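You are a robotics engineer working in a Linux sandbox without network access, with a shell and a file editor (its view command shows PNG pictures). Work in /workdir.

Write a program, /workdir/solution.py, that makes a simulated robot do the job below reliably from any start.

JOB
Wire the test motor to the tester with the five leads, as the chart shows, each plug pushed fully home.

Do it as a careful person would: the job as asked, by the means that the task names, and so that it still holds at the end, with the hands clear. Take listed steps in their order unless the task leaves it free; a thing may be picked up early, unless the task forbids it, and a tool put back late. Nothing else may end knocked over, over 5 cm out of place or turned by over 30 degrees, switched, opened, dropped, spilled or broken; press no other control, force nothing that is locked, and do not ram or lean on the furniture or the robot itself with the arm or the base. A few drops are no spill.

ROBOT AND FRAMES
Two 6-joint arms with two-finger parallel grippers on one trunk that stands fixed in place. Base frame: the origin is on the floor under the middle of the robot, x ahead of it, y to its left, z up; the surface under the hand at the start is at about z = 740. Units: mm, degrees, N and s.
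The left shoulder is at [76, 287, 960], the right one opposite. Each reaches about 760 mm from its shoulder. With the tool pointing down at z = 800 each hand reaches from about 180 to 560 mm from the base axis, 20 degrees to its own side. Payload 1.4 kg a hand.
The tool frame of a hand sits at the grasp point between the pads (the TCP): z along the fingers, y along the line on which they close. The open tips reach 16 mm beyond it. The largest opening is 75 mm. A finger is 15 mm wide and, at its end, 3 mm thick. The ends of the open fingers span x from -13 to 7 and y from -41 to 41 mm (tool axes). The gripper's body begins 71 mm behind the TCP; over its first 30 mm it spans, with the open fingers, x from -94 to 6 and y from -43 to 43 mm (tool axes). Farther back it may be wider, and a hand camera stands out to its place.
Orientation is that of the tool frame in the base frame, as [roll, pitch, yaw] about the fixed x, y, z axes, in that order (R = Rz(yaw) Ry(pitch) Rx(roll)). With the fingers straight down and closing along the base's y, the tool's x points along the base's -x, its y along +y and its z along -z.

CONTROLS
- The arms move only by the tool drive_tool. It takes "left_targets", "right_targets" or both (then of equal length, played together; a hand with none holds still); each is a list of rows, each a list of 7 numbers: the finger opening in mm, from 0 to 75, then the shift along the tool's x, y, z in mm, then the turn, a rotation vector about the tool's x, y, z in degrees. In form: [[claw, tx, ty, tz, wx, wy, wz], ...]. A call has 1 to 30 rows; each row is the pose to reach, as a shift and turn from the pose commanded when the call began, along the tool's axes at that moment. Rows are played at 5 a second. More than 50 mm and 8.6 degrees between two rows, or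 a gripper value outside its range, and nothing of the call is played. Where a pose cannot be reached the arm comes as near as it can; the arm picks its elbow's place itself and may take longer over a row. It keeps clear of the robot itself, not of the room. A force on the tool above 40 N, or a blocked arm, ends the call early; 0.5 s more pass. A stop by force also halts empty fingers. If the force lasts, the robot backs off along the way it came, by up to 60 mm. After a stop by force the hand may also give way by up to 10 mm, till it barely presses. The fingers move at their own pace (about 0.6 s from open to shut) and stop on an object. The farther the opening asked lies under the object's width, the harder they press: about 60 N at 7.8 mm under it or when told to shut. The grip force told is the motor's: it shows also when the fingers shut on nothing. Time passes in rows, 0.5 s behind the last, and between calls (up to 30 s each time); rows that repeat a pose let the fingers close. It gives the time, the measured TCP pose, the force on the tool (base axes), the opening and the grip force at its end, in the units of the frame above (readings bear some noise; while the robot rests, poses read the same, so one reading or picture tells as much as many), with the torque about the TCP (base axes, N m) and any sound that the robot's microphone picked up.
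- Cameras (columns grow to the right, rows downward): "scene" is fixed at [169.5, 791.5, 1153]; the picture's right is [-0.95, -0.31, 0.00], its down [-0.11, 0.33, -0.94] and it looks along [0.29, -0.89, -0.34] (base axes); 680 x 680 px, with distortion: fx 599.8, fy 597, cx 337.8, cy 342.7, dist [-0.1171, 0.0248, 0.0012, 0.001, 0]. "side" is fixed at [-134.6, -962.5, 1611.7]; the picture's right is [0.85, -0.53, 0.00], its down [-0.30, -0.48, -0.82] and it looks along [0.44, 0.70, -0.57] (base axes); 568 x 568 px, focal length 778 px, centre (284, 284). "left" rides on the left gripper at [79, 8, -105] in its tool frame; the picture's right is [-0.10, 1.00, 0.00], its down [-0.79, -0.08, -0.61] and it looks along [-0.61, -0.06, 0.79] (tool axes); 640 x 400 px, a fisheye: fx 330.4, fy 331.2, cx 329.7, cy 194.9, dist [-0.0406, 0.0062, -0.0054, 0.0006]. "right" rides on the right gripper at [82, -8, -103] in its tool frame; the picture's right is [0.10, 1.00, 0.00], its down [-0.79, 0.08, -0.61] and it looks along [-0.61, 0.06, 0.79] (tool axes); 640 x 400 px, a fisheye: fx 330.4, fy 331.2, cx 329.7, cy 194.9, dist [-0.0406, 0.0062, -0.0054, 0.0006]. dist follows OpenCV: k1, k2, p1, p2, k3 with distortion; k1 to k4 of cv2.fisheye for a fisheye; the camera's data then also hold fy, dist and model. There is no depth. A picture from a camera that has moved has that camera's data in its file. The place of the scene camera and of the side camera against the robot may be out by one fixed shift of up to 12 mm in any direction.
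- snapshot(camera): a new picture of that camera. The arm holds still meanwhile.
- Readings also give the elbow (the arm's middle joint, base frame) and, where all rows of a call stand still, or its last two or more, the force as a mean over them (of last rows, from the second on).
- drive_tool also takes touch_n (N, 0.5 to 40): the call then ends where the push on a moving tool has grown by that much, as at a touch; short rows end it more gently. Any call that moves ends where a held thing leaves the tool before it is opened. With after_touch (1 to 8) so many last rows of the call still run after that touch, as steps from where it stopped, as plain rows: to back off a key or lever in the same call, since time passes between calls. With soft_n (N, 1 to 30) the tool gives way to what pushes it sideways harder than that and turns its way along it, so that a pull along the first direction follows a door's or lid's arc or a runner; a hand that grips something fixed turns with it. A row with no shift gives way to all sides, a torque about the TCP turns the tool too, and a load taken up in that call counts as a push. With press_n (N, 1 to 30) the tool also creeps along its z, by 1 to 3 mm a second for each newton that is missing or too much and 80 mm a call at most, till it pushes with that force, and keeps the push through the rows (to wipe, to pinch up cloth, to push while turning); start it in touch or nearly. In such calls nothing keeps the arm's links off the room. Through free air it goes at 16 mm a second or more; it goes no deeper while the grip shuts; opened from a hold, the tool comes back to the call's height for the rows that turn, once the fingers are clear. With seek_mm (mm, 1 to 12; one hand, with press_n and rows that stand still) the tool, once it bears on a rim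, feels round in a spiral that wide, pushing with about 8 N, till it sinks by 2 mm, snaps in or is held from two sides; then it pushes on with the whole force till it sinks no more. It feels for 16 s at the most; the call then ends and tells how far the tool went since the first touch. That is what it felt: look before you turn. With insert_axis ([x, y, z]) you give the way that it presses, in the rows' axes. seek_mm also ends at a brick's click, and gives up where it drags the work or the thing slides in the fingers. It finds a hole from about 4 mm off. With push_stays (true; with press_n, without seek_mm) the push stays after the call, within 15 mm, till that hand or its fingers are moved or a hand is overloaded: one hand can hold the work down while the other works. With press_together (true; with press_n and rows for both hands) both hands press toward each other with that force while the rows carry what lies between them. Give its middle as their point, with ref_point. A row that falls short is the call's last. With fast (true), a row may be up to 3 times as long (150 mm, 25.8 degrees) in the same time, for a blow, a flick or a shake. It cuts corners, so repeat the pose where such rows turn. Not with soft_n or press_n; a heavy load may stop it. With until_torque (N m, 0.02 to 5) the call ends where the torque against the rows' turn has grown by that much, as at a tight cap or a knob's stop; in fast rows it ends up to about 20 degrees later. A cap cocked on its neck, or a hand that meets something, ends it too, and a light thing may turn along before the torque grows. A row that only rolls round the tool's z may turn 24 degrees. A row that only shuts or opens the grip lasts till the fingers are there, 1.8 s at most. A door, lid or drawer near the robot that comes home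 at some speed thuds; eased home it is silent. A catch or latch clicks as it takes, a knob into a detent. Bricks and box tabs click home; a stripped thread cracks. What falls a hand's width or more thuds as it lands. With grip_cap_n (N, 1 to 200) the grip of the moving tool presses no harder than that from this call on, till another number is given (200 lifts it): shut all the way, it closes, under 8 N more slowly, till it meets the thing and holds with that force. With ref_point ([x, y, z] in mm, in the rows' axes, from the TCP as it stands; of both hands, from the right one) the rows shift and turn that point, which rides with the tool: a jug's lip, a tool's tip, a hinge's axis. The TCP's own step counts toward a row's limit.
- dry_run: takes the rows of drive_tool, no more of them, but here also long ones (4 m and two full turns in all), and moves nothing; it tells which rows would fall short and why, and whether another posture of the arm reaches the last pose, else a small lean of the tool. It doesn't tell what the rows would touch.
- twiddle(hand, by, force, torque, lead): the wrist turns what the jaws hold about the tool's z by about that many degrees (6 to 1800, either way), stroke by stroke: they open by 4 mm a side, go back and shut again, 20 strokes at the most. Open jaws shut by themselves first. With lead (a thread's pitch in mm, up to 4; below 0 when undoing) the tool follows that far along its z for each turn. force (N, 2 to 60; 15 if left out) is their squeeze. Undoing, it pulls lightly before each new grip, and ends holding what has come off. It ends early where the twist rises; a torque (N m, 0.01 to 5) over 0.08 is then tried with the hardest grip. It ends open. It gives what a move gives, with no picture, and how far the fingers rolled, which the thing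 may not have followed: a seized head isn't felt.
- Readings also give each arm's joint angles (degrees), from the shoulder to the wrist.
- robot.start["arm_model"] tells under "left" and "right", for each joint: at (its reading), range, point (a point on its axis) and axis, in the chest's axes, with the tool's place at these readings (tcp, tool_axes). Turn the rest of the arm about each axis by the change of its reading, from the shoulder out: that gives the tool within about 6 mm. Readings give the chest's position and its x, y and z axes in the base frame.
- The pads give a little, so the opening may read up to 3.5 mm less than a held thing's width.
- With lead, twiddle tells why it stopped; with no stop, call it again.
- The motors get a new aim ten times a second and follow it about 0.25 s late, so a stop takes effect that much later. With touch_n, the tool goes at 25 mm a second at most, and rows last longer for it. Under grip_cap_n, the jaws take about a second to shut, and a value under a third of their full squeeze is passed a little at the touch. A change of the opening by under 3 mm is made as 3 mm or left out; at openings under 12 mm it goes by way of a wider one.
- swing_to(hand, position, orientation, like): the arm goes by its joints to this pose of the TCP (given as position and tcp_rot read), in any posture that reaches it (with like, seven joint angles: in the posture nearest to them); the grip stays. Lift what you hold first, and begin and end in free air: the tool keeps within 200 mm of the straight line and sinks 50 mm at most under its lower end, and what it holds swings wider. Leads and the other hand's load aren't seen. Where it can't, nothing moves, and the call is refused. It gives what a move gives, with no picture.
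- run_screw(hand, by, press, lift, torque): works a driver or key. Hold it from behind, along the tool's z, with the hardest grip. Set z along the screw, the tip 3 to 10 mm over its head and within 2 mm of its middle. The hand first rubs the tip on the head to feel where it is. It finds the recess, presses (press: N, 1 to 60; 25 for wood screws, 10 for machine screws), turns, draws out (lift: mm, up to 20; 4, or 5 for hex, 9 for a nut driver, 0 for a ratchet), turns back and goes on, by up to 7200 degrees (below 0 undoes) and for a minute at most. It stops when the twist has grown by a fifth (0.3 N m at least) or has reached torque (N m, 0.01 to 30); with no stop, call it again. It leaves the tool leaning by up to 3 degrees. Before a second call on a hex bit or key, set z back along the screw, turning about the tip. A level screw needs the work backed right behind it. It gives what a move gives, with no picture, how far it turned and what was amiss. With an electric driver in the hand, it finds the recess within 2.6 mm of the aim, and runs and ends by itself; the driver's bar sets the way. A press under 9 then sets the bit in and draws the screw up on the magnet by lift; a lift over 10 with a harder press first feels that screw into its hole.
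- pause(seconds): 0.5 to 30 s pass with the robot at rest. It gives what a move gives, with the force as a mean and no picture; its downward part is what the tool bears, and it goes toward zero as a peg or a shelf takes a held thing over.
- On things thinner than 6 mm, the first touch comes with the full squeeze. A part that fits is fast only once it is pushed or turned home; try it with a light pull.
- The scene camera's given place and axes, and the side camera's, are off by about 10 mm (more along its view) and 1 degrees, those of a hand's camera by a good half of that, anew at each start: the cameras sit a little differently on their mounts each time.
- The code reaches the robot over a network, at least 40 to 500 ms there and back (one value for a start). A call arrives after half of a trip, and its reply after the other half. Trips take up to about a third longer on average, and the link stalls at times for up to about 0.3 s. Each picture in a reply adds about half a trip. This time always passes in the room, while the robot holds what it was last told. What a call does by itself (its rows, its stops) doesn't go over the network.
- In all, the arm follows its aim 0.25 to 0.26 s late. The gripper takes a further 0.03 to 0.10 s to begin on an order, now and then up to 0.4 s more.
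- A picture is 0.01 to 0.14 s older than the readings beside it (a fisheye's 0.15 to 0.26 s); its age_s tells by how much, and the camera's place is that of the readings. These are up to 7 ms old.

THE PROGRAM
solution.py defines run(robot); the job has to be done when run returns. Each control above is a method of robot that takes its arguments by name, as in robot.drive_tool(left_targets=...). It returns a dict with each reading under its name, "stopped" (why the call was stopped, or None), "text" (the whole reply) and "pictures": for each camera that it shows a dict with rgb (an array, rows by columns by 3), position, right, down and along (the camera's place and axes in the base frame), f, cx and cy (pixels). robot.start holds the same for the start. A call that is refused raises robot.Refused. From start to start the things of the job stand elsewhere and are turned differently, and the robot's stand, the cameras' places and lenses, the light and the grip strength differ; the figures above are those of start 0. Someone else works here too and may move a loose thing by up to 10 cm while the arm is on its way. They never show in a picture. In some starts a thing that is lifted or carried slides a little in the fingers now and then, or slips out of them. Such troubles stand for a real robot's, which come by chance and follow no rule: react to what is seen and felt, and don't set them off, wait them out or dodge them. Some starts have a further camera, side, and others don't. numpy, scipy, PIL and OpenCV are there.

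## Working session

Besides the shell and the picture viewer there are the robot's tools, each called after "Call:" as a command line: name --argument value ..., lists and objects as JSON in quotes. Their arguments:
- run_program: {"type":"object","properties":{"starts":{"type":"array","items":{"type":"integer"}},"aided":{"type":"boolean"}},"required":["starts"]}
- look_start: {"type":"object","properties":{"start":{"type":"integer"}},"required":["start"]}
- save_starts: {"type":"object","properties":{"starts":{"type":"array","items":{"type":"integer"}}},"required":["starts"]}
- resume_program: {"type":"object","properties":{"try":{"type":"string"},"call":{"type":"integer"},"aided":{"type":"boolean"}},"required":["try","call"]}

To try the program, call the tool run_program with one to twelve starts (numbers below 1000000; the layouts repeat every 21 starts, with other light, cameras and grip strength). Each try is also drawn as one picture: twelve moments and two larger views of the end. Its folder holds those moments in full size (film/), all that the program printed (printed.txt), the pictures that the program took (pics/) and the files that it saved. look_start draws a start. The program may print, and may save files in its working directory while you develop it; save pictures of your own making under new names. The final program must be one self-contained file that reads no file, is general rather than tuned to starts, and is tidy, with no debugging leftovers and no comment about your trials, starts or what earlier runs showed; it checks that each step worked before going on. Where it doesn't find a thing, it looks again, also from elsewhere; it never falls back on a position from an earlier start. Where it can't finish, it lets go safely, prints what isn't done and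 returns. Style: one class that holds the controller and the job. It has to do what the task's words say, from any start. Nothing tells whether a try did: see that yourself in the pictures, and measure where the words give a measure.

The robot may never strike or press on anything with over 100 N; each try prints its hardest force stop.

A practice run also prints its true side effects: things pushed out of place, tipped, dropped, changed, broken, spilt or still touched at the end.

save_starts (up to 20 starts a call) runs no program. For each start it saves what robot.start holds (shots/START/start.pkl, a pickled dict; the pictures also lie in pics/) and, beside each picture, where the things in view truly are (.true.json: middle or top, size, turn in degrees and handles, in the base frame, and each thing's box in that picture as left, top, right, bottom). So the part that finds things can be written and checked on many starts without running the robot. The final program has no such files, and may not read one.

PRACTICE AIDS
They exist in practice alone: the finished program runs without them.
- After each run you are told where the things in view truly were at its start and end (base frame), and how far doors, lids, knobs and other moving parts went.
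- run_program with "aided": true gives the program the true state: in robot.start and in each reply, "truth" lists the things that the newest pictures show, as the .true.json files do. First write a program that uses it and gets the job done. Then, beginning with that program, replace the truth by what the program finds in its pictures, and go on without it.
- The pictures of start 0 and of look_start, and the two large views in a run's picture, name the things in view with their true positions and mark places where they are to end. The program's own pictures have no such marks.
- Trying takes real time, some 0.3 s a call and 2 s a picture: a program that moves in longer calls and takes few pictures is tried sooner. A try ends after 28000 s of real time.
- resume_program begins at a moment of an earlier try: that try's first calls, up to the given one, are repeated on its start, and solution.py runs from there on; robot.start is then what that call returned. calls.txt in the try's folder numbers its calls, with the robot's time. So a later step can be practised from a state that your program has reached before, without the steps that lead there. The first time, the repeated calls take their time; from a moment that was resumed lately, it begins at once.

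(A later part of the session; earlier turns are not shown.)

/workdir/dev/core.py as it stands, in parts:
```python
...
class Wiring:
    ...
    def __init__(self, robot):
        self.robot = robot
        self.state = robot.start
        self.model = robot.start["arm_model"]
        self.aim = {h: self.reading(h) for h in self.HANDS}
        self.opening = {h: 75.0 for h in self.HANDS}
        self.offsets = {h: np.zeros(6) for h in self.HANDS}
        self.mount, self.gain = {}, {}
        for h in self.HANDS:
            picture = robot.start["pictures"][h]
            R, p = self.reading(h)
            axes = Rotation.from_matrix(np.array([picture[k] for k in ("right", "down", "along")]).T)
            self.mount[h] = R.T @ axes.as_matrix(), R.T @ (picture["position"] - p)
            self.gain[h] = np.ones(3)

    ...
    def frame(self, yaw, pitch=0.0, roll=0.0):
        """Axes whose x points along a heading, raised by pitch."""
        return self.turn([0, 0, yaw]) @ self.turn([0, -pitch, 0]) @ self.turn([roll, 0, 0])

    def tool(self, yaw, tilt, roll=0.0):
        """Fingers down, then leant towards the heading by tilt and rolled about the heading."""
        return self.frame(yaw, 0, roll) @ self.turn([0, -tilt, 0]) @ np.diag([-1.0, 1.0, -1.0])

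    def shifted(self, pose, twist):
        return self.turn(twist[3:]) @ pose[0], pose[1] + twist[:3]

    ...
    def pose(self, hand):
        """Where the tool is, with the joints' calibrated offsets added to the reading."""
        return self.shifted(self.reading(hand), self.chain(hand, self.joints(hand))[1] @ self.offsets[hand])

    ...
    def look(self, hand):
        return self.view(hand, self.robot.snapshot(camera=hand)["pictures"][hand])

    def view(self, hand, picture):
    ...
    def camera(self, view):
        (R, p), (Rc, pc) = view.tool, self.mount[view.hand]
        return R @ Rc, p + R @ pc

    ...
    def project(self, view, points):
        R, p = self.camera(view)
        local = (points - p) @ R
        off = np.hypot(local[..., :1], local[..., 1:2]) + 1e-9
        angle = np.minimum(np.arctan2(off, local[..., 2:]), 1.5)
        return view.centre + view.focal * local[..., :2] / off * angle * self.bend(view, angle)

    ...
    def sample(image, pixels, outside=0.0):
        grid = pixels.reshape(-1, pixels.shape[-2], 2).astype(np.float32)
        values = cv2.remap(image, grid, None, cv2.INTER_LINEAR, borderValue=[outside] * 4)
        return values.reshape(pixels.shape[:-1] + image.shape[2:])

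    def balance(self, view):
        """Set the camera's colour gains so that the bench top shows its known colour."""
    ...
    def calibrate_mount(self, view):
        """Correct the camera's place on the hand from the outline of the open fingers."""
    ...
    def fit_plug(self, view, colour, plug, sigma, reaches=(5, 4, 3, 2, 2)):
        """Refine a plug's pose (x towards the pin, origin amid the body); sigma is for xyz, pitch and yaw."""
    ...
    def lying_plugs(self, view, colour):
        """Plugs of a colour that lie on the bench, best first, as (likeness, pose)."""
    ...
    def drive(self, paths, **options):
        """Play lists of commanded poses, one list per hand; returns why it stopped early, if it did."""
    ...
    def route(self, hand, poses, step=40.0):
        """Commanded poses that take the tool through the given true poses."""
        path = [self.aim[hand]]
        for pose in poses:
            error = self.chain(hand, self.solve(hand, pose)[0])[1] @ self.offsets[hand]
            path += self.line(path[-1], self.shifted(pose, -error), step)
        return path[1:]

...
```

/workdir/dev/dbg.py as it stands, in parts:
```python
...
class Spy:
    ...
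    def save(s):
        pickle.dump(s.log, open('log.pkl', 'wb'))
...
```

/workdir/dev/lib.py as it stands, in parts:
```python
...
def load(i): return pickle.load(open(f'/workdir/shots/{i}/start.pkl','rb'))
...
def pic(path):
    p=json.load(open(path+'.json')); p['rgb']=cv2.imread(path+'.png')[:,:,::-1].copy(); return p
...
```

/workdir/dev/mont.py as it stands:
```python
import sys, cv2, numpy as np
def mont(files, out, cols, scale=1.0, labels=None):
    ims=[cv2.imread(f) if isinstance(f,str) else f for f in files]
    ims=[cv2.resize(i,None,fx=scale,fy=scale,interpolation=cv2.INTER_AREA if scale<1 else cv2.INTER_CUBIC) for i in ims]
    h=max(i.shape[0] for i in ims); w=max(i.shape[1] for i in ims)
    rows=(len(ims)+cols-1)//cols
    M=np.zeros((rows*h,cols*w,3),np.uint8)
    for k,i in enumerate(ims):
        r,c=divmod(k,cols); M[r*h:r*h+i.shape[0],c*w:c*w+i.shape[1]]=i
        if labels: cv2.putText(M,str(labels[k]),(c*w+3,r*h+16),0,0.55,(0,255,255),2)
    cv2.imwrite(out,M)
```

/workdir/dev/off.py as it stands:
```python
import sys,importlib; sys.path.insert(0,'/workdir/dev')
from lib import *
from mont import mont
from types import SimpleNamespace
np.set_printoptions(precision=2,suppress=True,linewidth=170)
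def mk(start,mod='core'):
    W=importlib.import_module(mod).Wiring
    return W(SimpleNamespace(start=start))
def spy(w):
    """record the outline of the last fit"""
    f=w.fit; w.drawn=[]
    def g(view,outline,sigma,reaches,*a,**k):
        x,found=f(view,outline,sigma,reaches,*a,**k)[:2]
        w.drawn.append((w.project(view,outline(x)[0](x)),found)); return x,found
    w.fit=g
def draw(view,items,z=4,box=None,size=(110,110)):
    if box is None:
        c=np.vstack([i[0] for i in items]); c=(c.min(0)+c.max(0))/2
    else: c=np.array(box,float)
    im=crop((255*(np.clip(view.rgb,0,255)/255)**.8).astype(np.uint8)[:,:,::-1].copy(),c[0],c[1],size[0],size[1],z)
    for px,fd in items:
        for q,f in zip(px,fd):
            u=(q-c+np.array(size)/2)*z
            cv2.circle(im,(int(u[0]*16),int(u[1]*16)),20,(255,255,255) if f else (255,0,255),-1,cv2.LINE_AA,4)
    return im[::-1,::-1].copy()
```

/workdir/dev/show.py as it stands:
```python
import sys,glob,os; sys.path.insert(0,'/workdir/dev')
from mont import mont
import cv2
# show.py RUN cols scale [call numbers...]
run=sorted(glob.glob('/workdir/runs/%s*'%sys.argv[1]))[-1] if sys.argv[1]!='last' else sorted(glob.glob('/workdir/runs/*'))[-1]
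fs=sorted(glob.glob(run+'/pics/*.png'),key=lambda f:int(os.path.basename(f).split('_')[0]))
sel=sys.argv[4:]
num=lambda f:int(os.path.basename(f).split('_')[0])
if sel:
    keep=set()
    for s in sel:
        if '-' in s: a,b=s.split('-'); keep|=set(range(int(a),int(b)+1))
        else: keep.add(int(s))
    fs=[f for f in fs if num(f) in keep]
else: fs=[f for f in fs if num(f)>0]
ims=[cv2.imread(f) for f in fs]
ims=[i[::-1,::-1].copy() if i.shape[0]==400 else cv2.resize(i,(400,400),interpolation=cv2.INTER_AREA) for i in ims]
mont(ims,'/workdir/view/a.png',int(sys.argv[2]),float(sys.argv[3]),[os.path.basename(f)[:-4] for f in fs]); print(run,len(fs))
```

Call:
run_program --starts '[0]' --aided true

```text
start 0: the program ran to its end; ended at 31 s after 24 calls; force stops 0; side effects: mt blue lead b is still touched; mt yellow lead a is still touched; picture: runs/006_start0/film.png
truly, at the start (base frame, mm): brown lead middle [423.0, -13.0, 742.0]; brown plug middle [426.0, 261.0, 746.0], turned -20.0 degrees; brown plug middle [421.0, -287.0, 746.0], turned -18.0 degrees; blue lead middle [363.0, -181.0, 743.0]; blue plug middle [283.0, 81.0, 747.0], turned -167.0 degrees; blue plug middle [429.0, -448.0, 746.0], turned 7.0 degrees; green lead middle [480.0, -40.0, 742.0]; green plug middle [472.0, 234.0, 746.0], turned -4.0 degrees; green plug middle [488.0, -314.0, 746.0], turned -166.0 degrees; red lead middle [315.0, 57.0, 742.0]; red plug middle [316.0, 330.0, 746.0], turned -149.0 degrees; red plug middle [322.0, -215.0, 746.0], turned 2.0 degrees; yellow lead middle [402.0, 74.0, 743.0]; yellow plug middle [409.0, 346.0, 746.0], turned -158.0 degrees; yellow plug middle [456.0, -189.0, 747.0], turned 122.0 degrees
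truly, at the end (base frame, mm): brown lead middle [423.0, -13.0, 742.0]; brown plug middle [426.0, 261.0, 746.0], turned -21.0 degrees; brown plug middle [421.0, -287.0, 746.0], turned -15.0 degrees; blue lead middle [363.0, -184.0, 756.0]; blue plug middle [285.0, 77.0, 747.0], turned -166.0 degrees; blue plug middle [426.0, -446.0, 799.0], turned 171.0 degrees; green lead middle [480.0, -40.0, 742.0]; green plug middle [472.0, 234.0, 746.0], turned -4.0 degrees; green plug middle [488.0, -314.0, 746.0], turned -166.0 degrees; red lead middle [315.0, 57.0, 742.0]; red plug middle [316.0, 330.0, 746.0], turned -140.0 degrees; red plug middle [322.0, -215.0, 746.0], turned 2.0 degrees; yellow lead middle [405.0, 78.0, 756.0]; yellow plug middle [406.0, 346.0, 800.0], turned -47.0 degrees; yellow plug middle [454.0, -186.0, 747.0], turned -179.0 degrees; yellow t-shirt middle [525.0, -686.0, 775.0], its own corners (two of the hem, then the upper outer ends) [[530.0, -606.0, 742.0], [548.0, -682.0, 741.0], [427.0, -703.0, 741.0], [598.0, -626.0, 743.0]], the middle of its top edge [472.0, -778.0, 742.0], 17% lying open
755.6] aim-read [-0.4  0.  -0.4] F [-0.2, -0.6, -0.1] gap 32.5 0.0 None
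 #10 grip left t=13 read [403.4 328.1 755.5] aim-read [-0.2 -0.6 -0.3] F [-0.3, -0.1, -0.1] gap 11.5 60.1 None
 #11 lift left t=15 read [399.2 327.5 809.2] aim-read [4. 0. 6.] F [0.0, 0.5, -2.3] gap 11.5 59.9 None
held [ 9.5 -0.2  3.6] [-0.6 -2.3] 0.7166666666666667 [400.5 341.8 796.2] [84. -2.] ([405.0, 347.0, 800.0], 'tilt', 90, 'tail', [403.0, 320.0, 800.0])
 #13  right t=19 read [ 429.3 -431.7  806.1] aim-read [-2.9 -2.9 -4.5] F [0.1, 0.1, 0.5] gap 32.5 0.1 None
[(np.float32(1.0), array([ 433.9, -464. ,  746.5]), array([-80.,   0.]))]
fit [ 433.  -453.1  751. ] [-77.7   2.6] 0.9 ([429.0, -448.0, 746.0], 'tilt', 90, 'tail', [423.0, -421.0, 746.0])
 #15  right t=21 read [ 426.4 -440.8  779.8] aim-read [ 1.2 -3.7 -1.2] F [1.1, -0.4, -0.1] gap 32.5 0.1 None
[(np.float32(1.0), array([ 431.2, -462.8,  746.5]), array([-80.,   0.])), (np.float32(0.86), array([ 429.8, -449.8,  746.5]), array([110.,   0.]))]
fit [ 430.5 -453.6  750.1] [-77.6   3.5] 0.8833333333333333 ([429.0, -448.0, 746.0], 'tilt', 90, 'tail', [423.0, -421.0, 746.0])
 #17  right t=23 read [ 429.4 -442.6  773.1] aim-read [-0.2 -3.3 -4.1] F [-0.1, 0.6, 0.0] gap 32.5 0.0 None
fit [ 429.7 -452.1  750.3] [-77.6   4.3] 0.75
 #19 touch right t=26 read [ 431.1 -443.9  764.5] aim-read [0. 0. 0.] F [1.3, 0.1, 1.8] gap 32.5 0.1 stopped in row 5 (right hand): the force on the tool changed by as much as was asked; the commanded pose now lies on the row's line, as far along as the tool got
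time_s: 25.5
left_position: [400.4, 327.6, 809.4]
left_tcp_rot: [178.9, 38.3, -96.1]
left_wrist_force: [-0.4, 0.5, 0.3]
left_torque: [0.02, -0.01, 0.0]
left_finger_gap: 11.5
left_grip_force: 59.6
left_joint angles: [6.9, 27.4, 0.0, 113.8, 40.9, 128.3, 92.0]
left_elbow: [200.2, 282.9, 1193.9]
right_position: [431.1, -443.9, 764.5]
right_tcp_rot: [179.7, 38.4, 101.9]
right_wrist_force: [1.3, 0.1, 1.
fingertip [ 432.2 -448.6  747.9]
fit [ 429.8 -449.3  751.5] [-77.3   4.4] 0.4666666666666667
 #21 hold right t=27 read [ 431.1 -444.1  764.5] aim-read [0.  0.2 0. ] F [0.7, 1.1, 1.0] gap 32.5 0.0 None
 #22 grip right t=29 read [ 431.4 -444.3  764.5] aim-read [-0.3  0.4  0. ] F [0.4, 0.6, 0.0] gap 11.5 60.0 None
 #23 lift right t=30 read [ 425.9 -444.3  817.7] aim-read [5.2 0.4 6.8] F [-0.1, -0.4, -1.4] gap 11.5 59.9 None
held [0.6 0.4 3.3] [0.5 4.1] 0.55 [ 427.4 -449.5  804.4] [-77.5   4.2] ([426.0, -446.0, 799.0], 'tilt', 90, 'tail', [420.0, -420.0, 799.0])
```

```bash
cd /workdir; python3 dev/show.py last 4 0.75; head -30 $(ls -d runs/* | tail -1)/printed.txt
```

```text
/workdir/runs/006_start0 10
0.7446808510638298 [ 74.    2.5 -99.6]
0.6595744680851063 [  76.9   -3.9 -110.7]
 #1  left t=4 read [408.4 329.1 807.7] aim-read [-0.2  3.2 -6.1] F [-0.5, -1.0, 1.6] gap 32.5 0.1 None
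[(np.float32(1.0), array([405.9, 333.8, 746.5]), array([80.,  0.]))]
fit [405.2 340.3 742.6] [84.7 -1.4] 0.8833333333333333 ([409.0, 346.0, 746.0], 'tilt', 90, 'tail', [407.0, 319.0, 746.0])
 #3  left t=6 read [405.1 328.6 774.9] aim-read [-1.2  3.3 -6.3] F [0.6, 0.5, 0.5] gap 32.5 0.0 None
[(np.float32(1.0), array([405.1, 328.2, 746.5]), array([80.,  0.]))]
fit [404.8 337.5 743.2] [84.3 -0.8] 0.8666666666666667 ([409.0, 346.0, 746.0], 'tilt', 90, 'tail', [407.0, 319.0, 746.0])
 #5  left t=8 read [403.4 327.  762.8] aim-read [-0.9  2.1 -5.8] F [1.0, -0.4, 0.6] gap 32.5 0.0 None
fit [404.8 338.9 742.7] [84.  -1.7] 0.8833333333333333
 #7 touch left t=10 read [403.2 327.5 755.2] aim-read [0. 0. 0.] F [-1.3, -0.4, 0.0] gap 32.3 0.0 stopped in row 4 (left hand): the force on the tool changed by as much as was asked; the commanded pose now lies on the row's line, as far along as the tool got
time_s: 10.2
left_position: [403.2, 327.5, 755.2]
left_tcp_rot: [-179.9, 38.0, -95.2]
left_wrist_force: [-1.3, -0.4, 0.0]
left_torque: [-0.03, 0.0, 0.01]
left_finger_gap: 32.3
left_grip_force: 0.0
left_joint angles: [6.7, 35.3, 0.0, 116.6, 29.2, 128.0, 92.0]
left_elbow: [232.1, 280.0, 1175.0]
right_position: [290.2, -169.7, 1025.2]
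right_tcp_rot: [-180.0, 0.9, -179.8]
right_wrist_force: [0.9, 0.2,
fingertip [403.7 332.2 738.6]
fit [404.3 340.4 742.9] [84.5 -1.6] 0.85
 #9 hold left t=12 read [403.6 327.5 755.6] aim-read [-0.4  0.  -0.4] F [-0.2, -0.6, -0.1] gap 32.5 0.0 None
 #10 grip left t=13 read [403.4 328.1 755.5] aim-read [-0.2 -0.6 -0.3] F [-0.3, -0.1, -0.1] gap 11.5 60.1 None
 #11 lift left t=15 read [399.2 327.5 809.2] aim-read [4. 0. 6.] F [0.0, 0.5, -2.3] gap 11.5 59.9 None
held [ 9.5 -0.2  3.6] [-0.6 -2.3] 0.7166666666666667 [400.5 341.8 796.2] [84. -2.] ([405.0, 347.0, 800.0], 'tilt', 90, 'tail', [403.0, 320.0, 800.0])
 #13  right t=19 read [ 429.3 -431.7  806.1] aim-read [-2.9 -2.9 -4.5] F [0.1, 0.1, 0.5] gap 32.5 0.1 None
```

View /workdir/view/a.png

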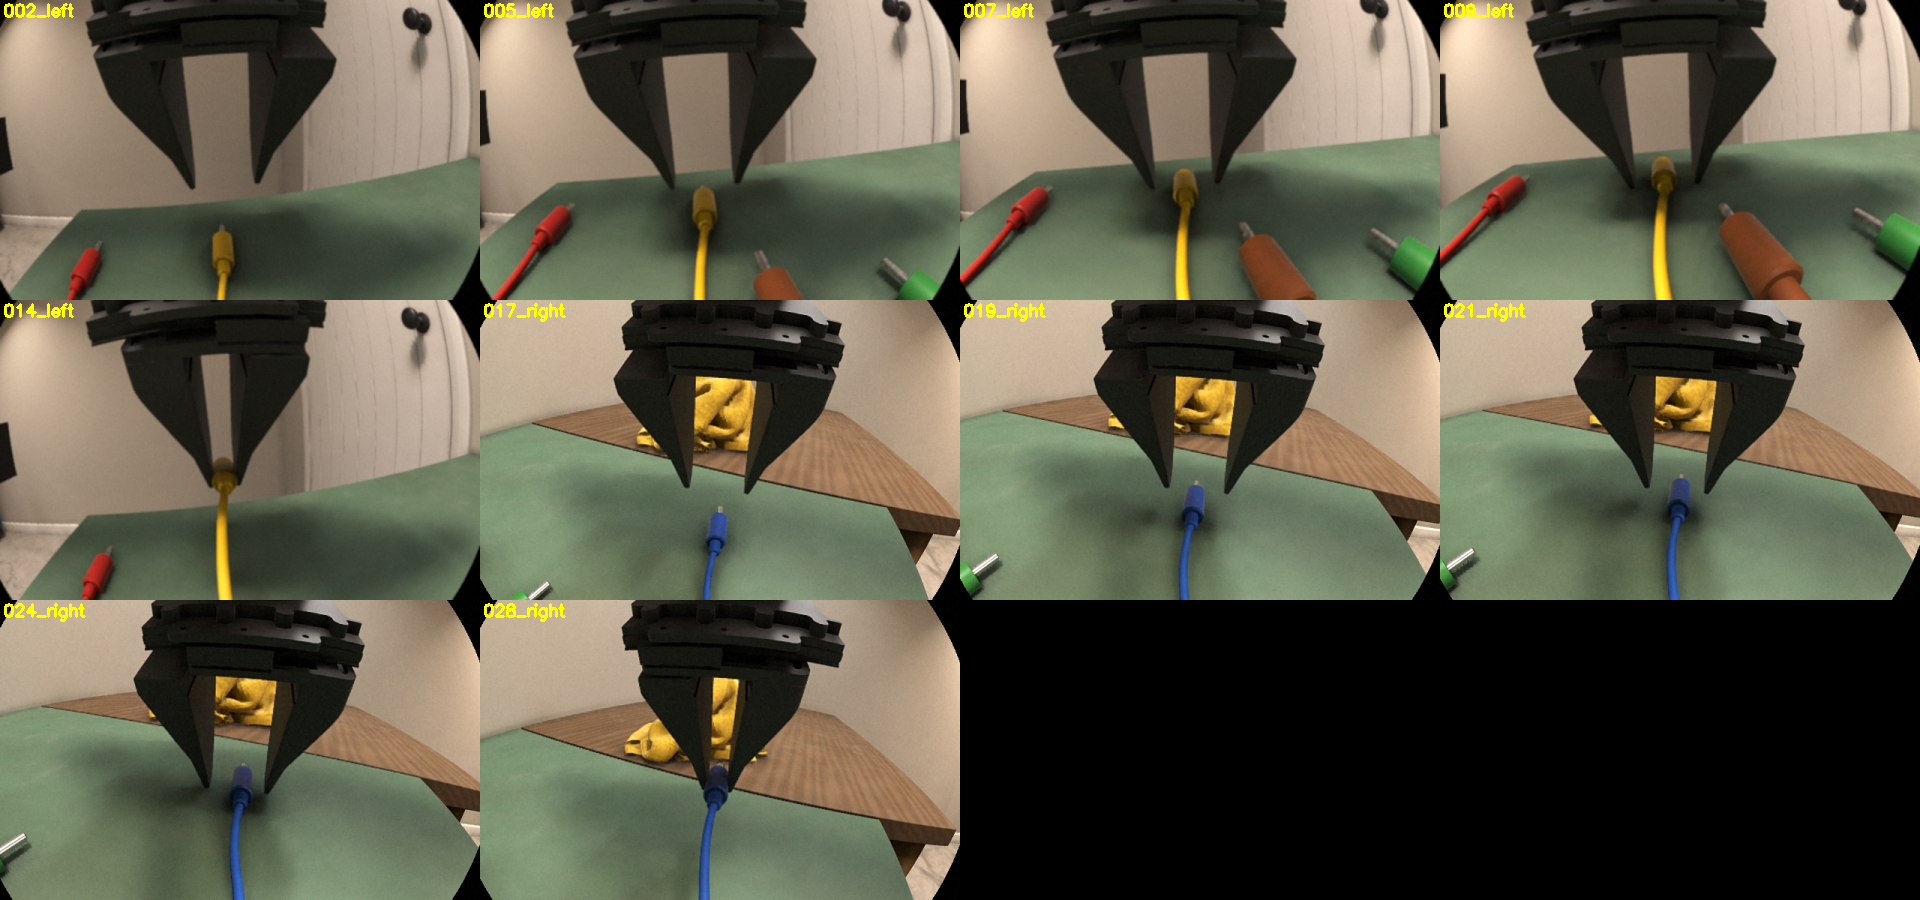

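```bash
cd /workdir; cat >> dev/off.py <<'E'
def replay(run,mod='core'):
    """yields (w, call number, picture file, view) for each snapshot of a run"""
    import os
    d=sorted(glob.glob('/workdir/runs/%s*'%run))[-1]; s=int(d.split('start')[-1].split('_')[0])
    log=pickle.load(open(d+'/log.pkl','rb'))
    start=load(s); w=mk(start,mod)
    fs=sorted([f[:-4] for f in glob.glob(d+'/pics/*.png') if int(os.path.basename(f).split('_')[0])>0],key=lambda f:int(os.path.basename(f).split('_')[0]))
    return w,start,log,fs
E
python3 - <<'E'
import sys,time; sys.path.insert(0,'dev')
from off import *
w,start,log,fs=replay('006'); spy(w)
for h in w.HANDS:
    v=w.view(h,start['pictures'][h]); w.balance(v); w.calibrate_mount(v)
ims=[];k=0
for n,name,kw,r in log:
    if name!='snapshot': w.state=r; continue
    h=kw['camera']; v=w.view(h,pic(fs[k])); k+=1
    colour='yellow' if h=='left' else 'blue'
    R,p=w.pose(h); F=R@w.tool(0,38).T
    if k%5==0: plug=(F,p+R@w.FINGERTIP+F@[7,0,4]); plug,f=w.fit_plug(v,colour,plug,(5,2,4,5,2))
    else:
        if k%5==1: plug=w.lying_plugs(v,colour)[0][1]
        plug,f=w.fit_plug(v,colour,plug,(10,5,10,2,10))
    print(k,F.T@(plug[1]-p-R@w.FINGERTIP),f.mean())
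    if k%5 in(2,4,0): ims.append(draw(v,w.drawn[-1:],7,size=(90,90)))
mont(ims,'view/a.png',3,1)
E
```

```text
1 [  6.89   4.35 -48.36] 0.8833333333333333
2 [  4.41   1.04 -15.01] 0.8666666666666667
3 [ 7.02 -0.22 -3.36] 0.8833333333333333
4 [8.02 0.07 4.41] 0.85
5 [ 9.92 -0.18  3.45] 0.7
6 [ 17.25  -1.72 -38.37] 0.9
7 [  8.71   1.61 -13.24] 0.9
8 [ 4.87 -1.71 -6.48] 0.75
9 [ 0.54 -2.41  3.45] 0.45
10 [1.2  0.44 3.01] 0.55
```

View /workdir/view/a.png

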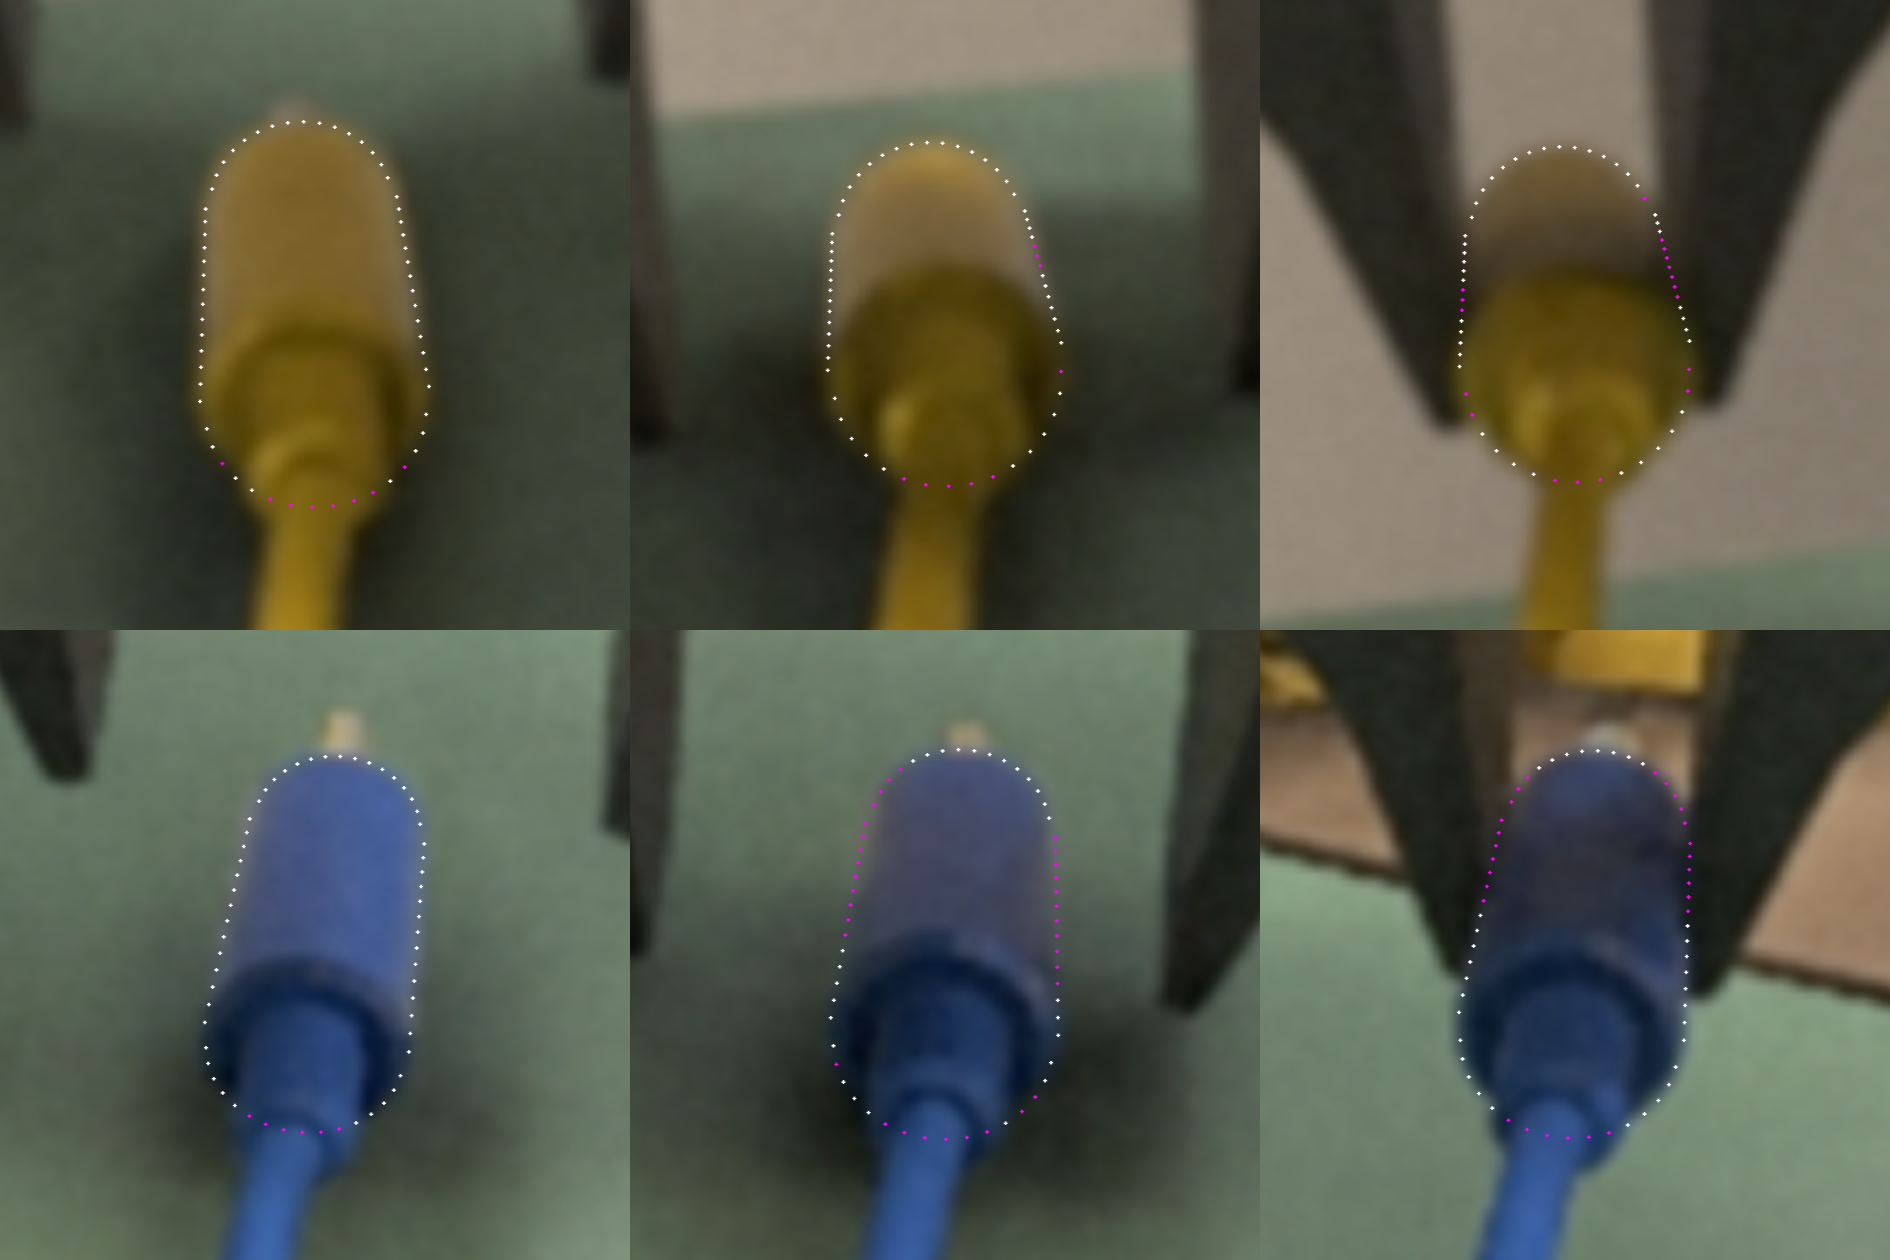

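```bash
cd /workdir
cat >> dev/core.py <<'E'

    # ------------------------------------------------------------------ sockets

    def socket(self, panel, index):
        R, p = self.panels[panel]
        return p + R[:, 1] * self.PITCH * (2 - index)

    def ring_template(self, panel, per_mm):
        half = int(round(10 * per_mm))
        radius = np.hypot(*np.mgrid[-half:half + 1, -half:half + 1]) / per_mm
        levels = (0.2, 1.0, 0.0) if panel == "tester" else (0.0, 0.55, 1.0)
        return np.interp(radius, (self.HOLE - 0.7, self.HOLE + 0.7, self.RING - 0.7, self.RING + 0.7),
                         (levels[0], levels[1], levels[1], levels[2])).astype(np.float32)

    def face(self, pose, width, height, per_mm):
        """Grid of points on an upright face, as someone in front of it sees them."""
        down, right = np.mgrid[-height * per_mm:height * per_mm + 1, -width * per_mm:width * per_mm + 1] / per_mm
        return pose[1] - right[..., None] * pose[0][:, 1] - down[..., None] * pose[0][:, 2]

    def find_panel(self, view, panel):
        """Search a picture for the panel's row of five rings; its rough pose, or None."""
        eye = self.camera(view)[1]
        grid = self.face((np.eye(3), eye + [330, 0, -160]), 420, 130, 1)
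        flat = self.sample(view.grey, self.project(view, grid))
        score = np.max([cv2.matchTemplate(cv2.copyMakeBorder(flat, *[len(t) // 2] * 4, cv2.BORDER_REPLICATE), t,
                                          cv2.TM_CCOEFF_NORMED)
                        for t in (self.ring_template(panel, scale) for scale in (0.75, 0.9, 1.1, 1.35))], axis=0)
        contrast = cv2.dilate(flat, np.ones((17, 17))) - cv2.erode(flat, np.ones((17, 17)))
        peaks = np.argwhere((score == cv2.dilate(score, np.ones((15, 15)))) & (score > 0.5) & (contrast > 0.25))
        peaks = peaks[np.argsort(-score[tuple(peaks.T)])[:60]]
        best = 0.0, None
        for a in peaks:
            for b in peaks:
                rise, length = b - a
                if 110 < length < 290 and abs(rise) < 0.15 * length:
                    gaps = np.linalg.norm((np.linspace(a, b, 5)[:, None] - peaks) * [2, 1], axis=2)
                    total = score[tuple(peaks[gaps.argmin(axis=1)].T)].sum()
                    if gaps.min(axis=1).max() < 0.035 * length and total > best[0]:
                        middle = grid[tuple(peaks[gaps[2].argmin()])]
                        best = total, eye + (middle - eye) * 4 * self.PITCH / np.hypot(rise, length)
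        return None if best[0] < 3.2 else (np.eye(3), best[1])

    def clear_view(self, view, plug=None):
        """Where a picture shows the panels: no finger, lead or held plug in front."""
        R, p = view.tool
        hidden = np.zeros(view.grey.shape, np.uint8)
        tip = [(6.5, 0, 16), (6.5, 3, 16), (-4.5, 0, 16), (-4.5, 3, 16), (6.5, 8, -13), (6.5, 0, -13), (-30, 0, -13)]
        root = [(6.5, 8, -13), (6.5, 0, -13), (-30, 0, -13), (-66, 0, -46), (6.5, 0, -60), (6.5, 28, -60)]
        solids = [p + ((np.array(part) + [0, view.gap / 2, 0]) * [1, side, 1]) @ R.T
                  for part in (tip, root) for side in (1, -1)]
        if plug:
            circle = np.array([[0, np.cos(a), np.sin(a)] for a in np.radians(range(0, 360, 20))])
            for back, front, radius in ((-self.HALF, self.HALF, self.RADIUS), (0, self.HALF + self.PIN, 2)):
                solids.append(plug[1] + np.vstack([circle * radius + [s, 0, 0] for s in (back, front)]) @ plug[0].T)
        for solid in solids:
            cv2.fillConvexPoly(hidden, cv2.convexHull(self.project(view, solid).round().astype(np.int32)), 1)
        hidden[np.ptp(view.rgb, axis=2) > 0.4 * view.rgb.max(axis=2) + 8] = 1
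        return 1 - cv2.dilate(hidden, np.ones((3, 3))).astype(np.float32)

    def find_rings(self, view, panel, reach, plug=None, slack=2.5):
        """Pixels and match of a panel's free rings, searched within reach of where they are expected."""
        clear, template, per_mm = self.clear_view(view, plug), self.ring_template(panel, 2), 2
        scores, grids = {}, {}
        for index in range(5):
            if (panel, index) not in self.filled:
                grid = self.face((self.panels[panel][0], self.socket(panel, index)), reach + 10, reach + 10, per_mm)
                pixels = self.project(view, grid)
                flat, weight = self.sample(view.grey, pixels), self.sample(clear, pixels)
                flat -= flat.mean()

                def summed(image, kernel):
                    return cv2.matchTemplate(image, kernel, cv2.TM_CCORR).astype(float)

                ones = np.ones_like(template)
                count = summed(weight, ones) + 1e-3
                mean_i, mean_t = summed(weight * flat, ones) / count, summed(weight, template) / count
                var_i = np.maximum(summed(weight * flat ** 2, ones) / count - mean_i ** 2, 0) + 0.05 ** 2
                var_t = np.maximum(summed(weight, template ** 2) / count - mean_t ** 2, 0) + 0.05 ** 2
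                match = (summed(weight * flat, template) / count - mean_i * mean_t) / np.sqrt(var_i * var_t)
                scores[index] = (match * np.minimum(count / (0.15 * template.size), 1)).astype(np.float32)
                grids[index] = pixels[20:-20, 20:-20].astype(np.float32)
        size = 2 * int(slack * per_mm) + 1
        together = sum(np.maximum(cv2.dilate(s, np.ones((size, size))) - 0.4, 0) ** 2 for s in scores.values())
        middle = np.array(np.unravel_index(np.argmax(cv2.GaussianBlur(together, (0, 0), 2)), together.shape))
        near = np.abs(np.moveaxis(np.indices(together.shape), 0, 2) - middle).max(axis=2) <= size // 2 + 1
        near[[0, -1]] = near[:, [0, -1]] = False
        rings = {}
        for index, score in scores.items():
            r, c = np.unravel_index(np.argmax(np.where(near, score, -1)), score.shape)
            if score[r, c] > 0.68 and score[r, c] >= score[r - 1:r + 2, c - 1:c + 2].max():
                fine = [0.5 * (a - b) / (a + b - 2 * score[r, c] - 1e-9) for a, b in (score[r, [c - 1, c + 1]], score[[r - 1, r + 1], c])]
                rings[index] = self.sample(grids[index], np.array([[[c + fine[0], r + fine[1]]]]))[0, 0], score[r, c]
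        return rings

    def calibrate_arms(self):
        """Find the joints' offsets and the panels' places that explain all sightings of the rings."""
        names = list(self.panels)

        def apply(x):
            self.offsets = dict(zip(self.HANDS, x[:12].reshape(2, 6)))
            for name, (px, py, yaw) in zip(names, x[12:12 + 3 * len(names)].reshape(-1, 3)):
                self.panels[name] = self.frame(yaw), np.array([px, py, self.SOCKET_Z])
            return x[12 + 3 * len(names):].reshape(-1, 6)

        def misses(x):
            play = apply(x)
            result = [x[:12] / 1.6, x[14:12 + 3 * len(names):3] / 8, play.ravel() / 0.2]
            for (view, seen), loose in zip(self.sightings, play):
                view.tool = self.shifted(view.reading, view.jacobian @ (self.offsets[view.hand] + loose))
                points = np.array([self.socket(*key) for key in seen])
                miss = (self.project(view, points) - list(seen.values())).ravel() / 0.4
                result.append(miss / (1 + (miss / 3) ** 2) ** 0.25)
            return np.concatenate(result)

        start = np.r_[self.offsets["left"], self.offsets["right"],
                      np.ravel([(*self.panels[n][1][:2], self.heading(self.panels[n])) for n in names]),
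                      np.zeros(6 * len(self.sightings))]
        solution = least_squares(misses, start, max_nfev=25)
        misses(solution.x)
        return solution

    @staticmethod
    def heading(pose):
        return np.degrees(np.arctan2(pose[0][1, 0], pose[0][0, 0]))

    def sight(self, view, reach):
        """Note the rings that a picture shows, for the calibration."""
        seen = {}
        for panel in self.panels:
            rings = self.find_rings(view, panel, reach, slack=reach / 4 + 1)
            if len(rings) >= 3:
                seen.update({(panel, index): pixel for index, (pixel, _) in rings.items()})
        if seen:
            self.sightings.append((view, seen))
        return seen

    def move_both(self, left, right):
        self.drive({"left": self.route("left", [left]), "right": self.route("right", [right])})
E
sed -i 's/^        self.mount, self.gain = {}, {}/        self.mount, self.gain, self.panels, self.sightings, self.filled = {}, {}, {}, [], {}/' dev/core.py
cat > dev/exp.py <<'E'
def run(robot):
    robot=Spy(robot); w=Wiring(robot); A=np.array
    for h in w.HANDS:
        v=w.view(h,robot.start['pictures'][h]); w.balance(v); print(w.calibrate_mount(v), w.mount[h][1])
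    w.opening=dict(left=0,right=0)
    w.move_both((w.tool(0,45),A([300,130,925.])),(w.tool(0,45),A([300,-190,925.])))
    vs={h:w.look(h) for h in w.HANDS}
    for h,pn in zip(w.HANDS,('tester','motor')):
        w.panels[pn]=w.find_panel(vs[h],pn); print(pn,w.panels[pn][1])
    def cal(vs,reach):
        for v in vs: print('  ',v.hand,[k[0][0]+str(k[1]) for k in w.sight(v,reach)])
        t=time.process_time(); s=w.calibrate_arms(); print('cost %.1f cpu %.1f'%(s.cost,time.process_time()-t),w.offsets,[(p[1],round(w.heading(p),1)) for p in w.panels.values()])
    keep=dict(w.panels)
    for h,pn in zip(w.HANDS,('tester','motor')):
        w.panels={pn:keep[pn]}; w.sight(vs[h],10)
    w.panels=keep; cal([],0)
    T,M=w.panels['tester'][1],w.panels['motor'][1]
    for a,b,tilt,yaw in ((T+[-110,0,60],M+[-110,0,60],38,0),(T+[-150,-40,170],M+[-150,20,170],15,0),(T+[-130,190,90],M+[-130,-190,90],38,-35)):
        w.move_both((w.tool(yaw,tilt),a),(w.tool(-yaw,tilt),b))
        cal([w.look(h) for h in w.HANDS],16)
    C=(T+M)/2
    w.move_both((w.tool(0,4),A([T[0]-235,C[1]+270,1040])),(w.tool(0,4),A([T[0]-235,C[1]-270,1040])))
    vs=[w.look(h) for h in w.HANDS]; cal(vs,16)
    for v in vs:
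        for c in w.COLOURS:
            for s,p in w.lying_plugs(v,c):
                q,f=w.fit_plug(v,c,p,(5,3,.5,.5,10),(3,2,2)); tr=robot.plug(c,q[1])
                print(v.hand,c,'%.2f %.2f'%(s,f.mean()),q[1],round(w.heading(q)),'err',q[1]+2*q[0][:,0]-tr[0] if tr else None)
    robot.save()
E
cat dev/core.py dev/dbg.py dev/exp.py > solution.py
```

```text
(no output)
```

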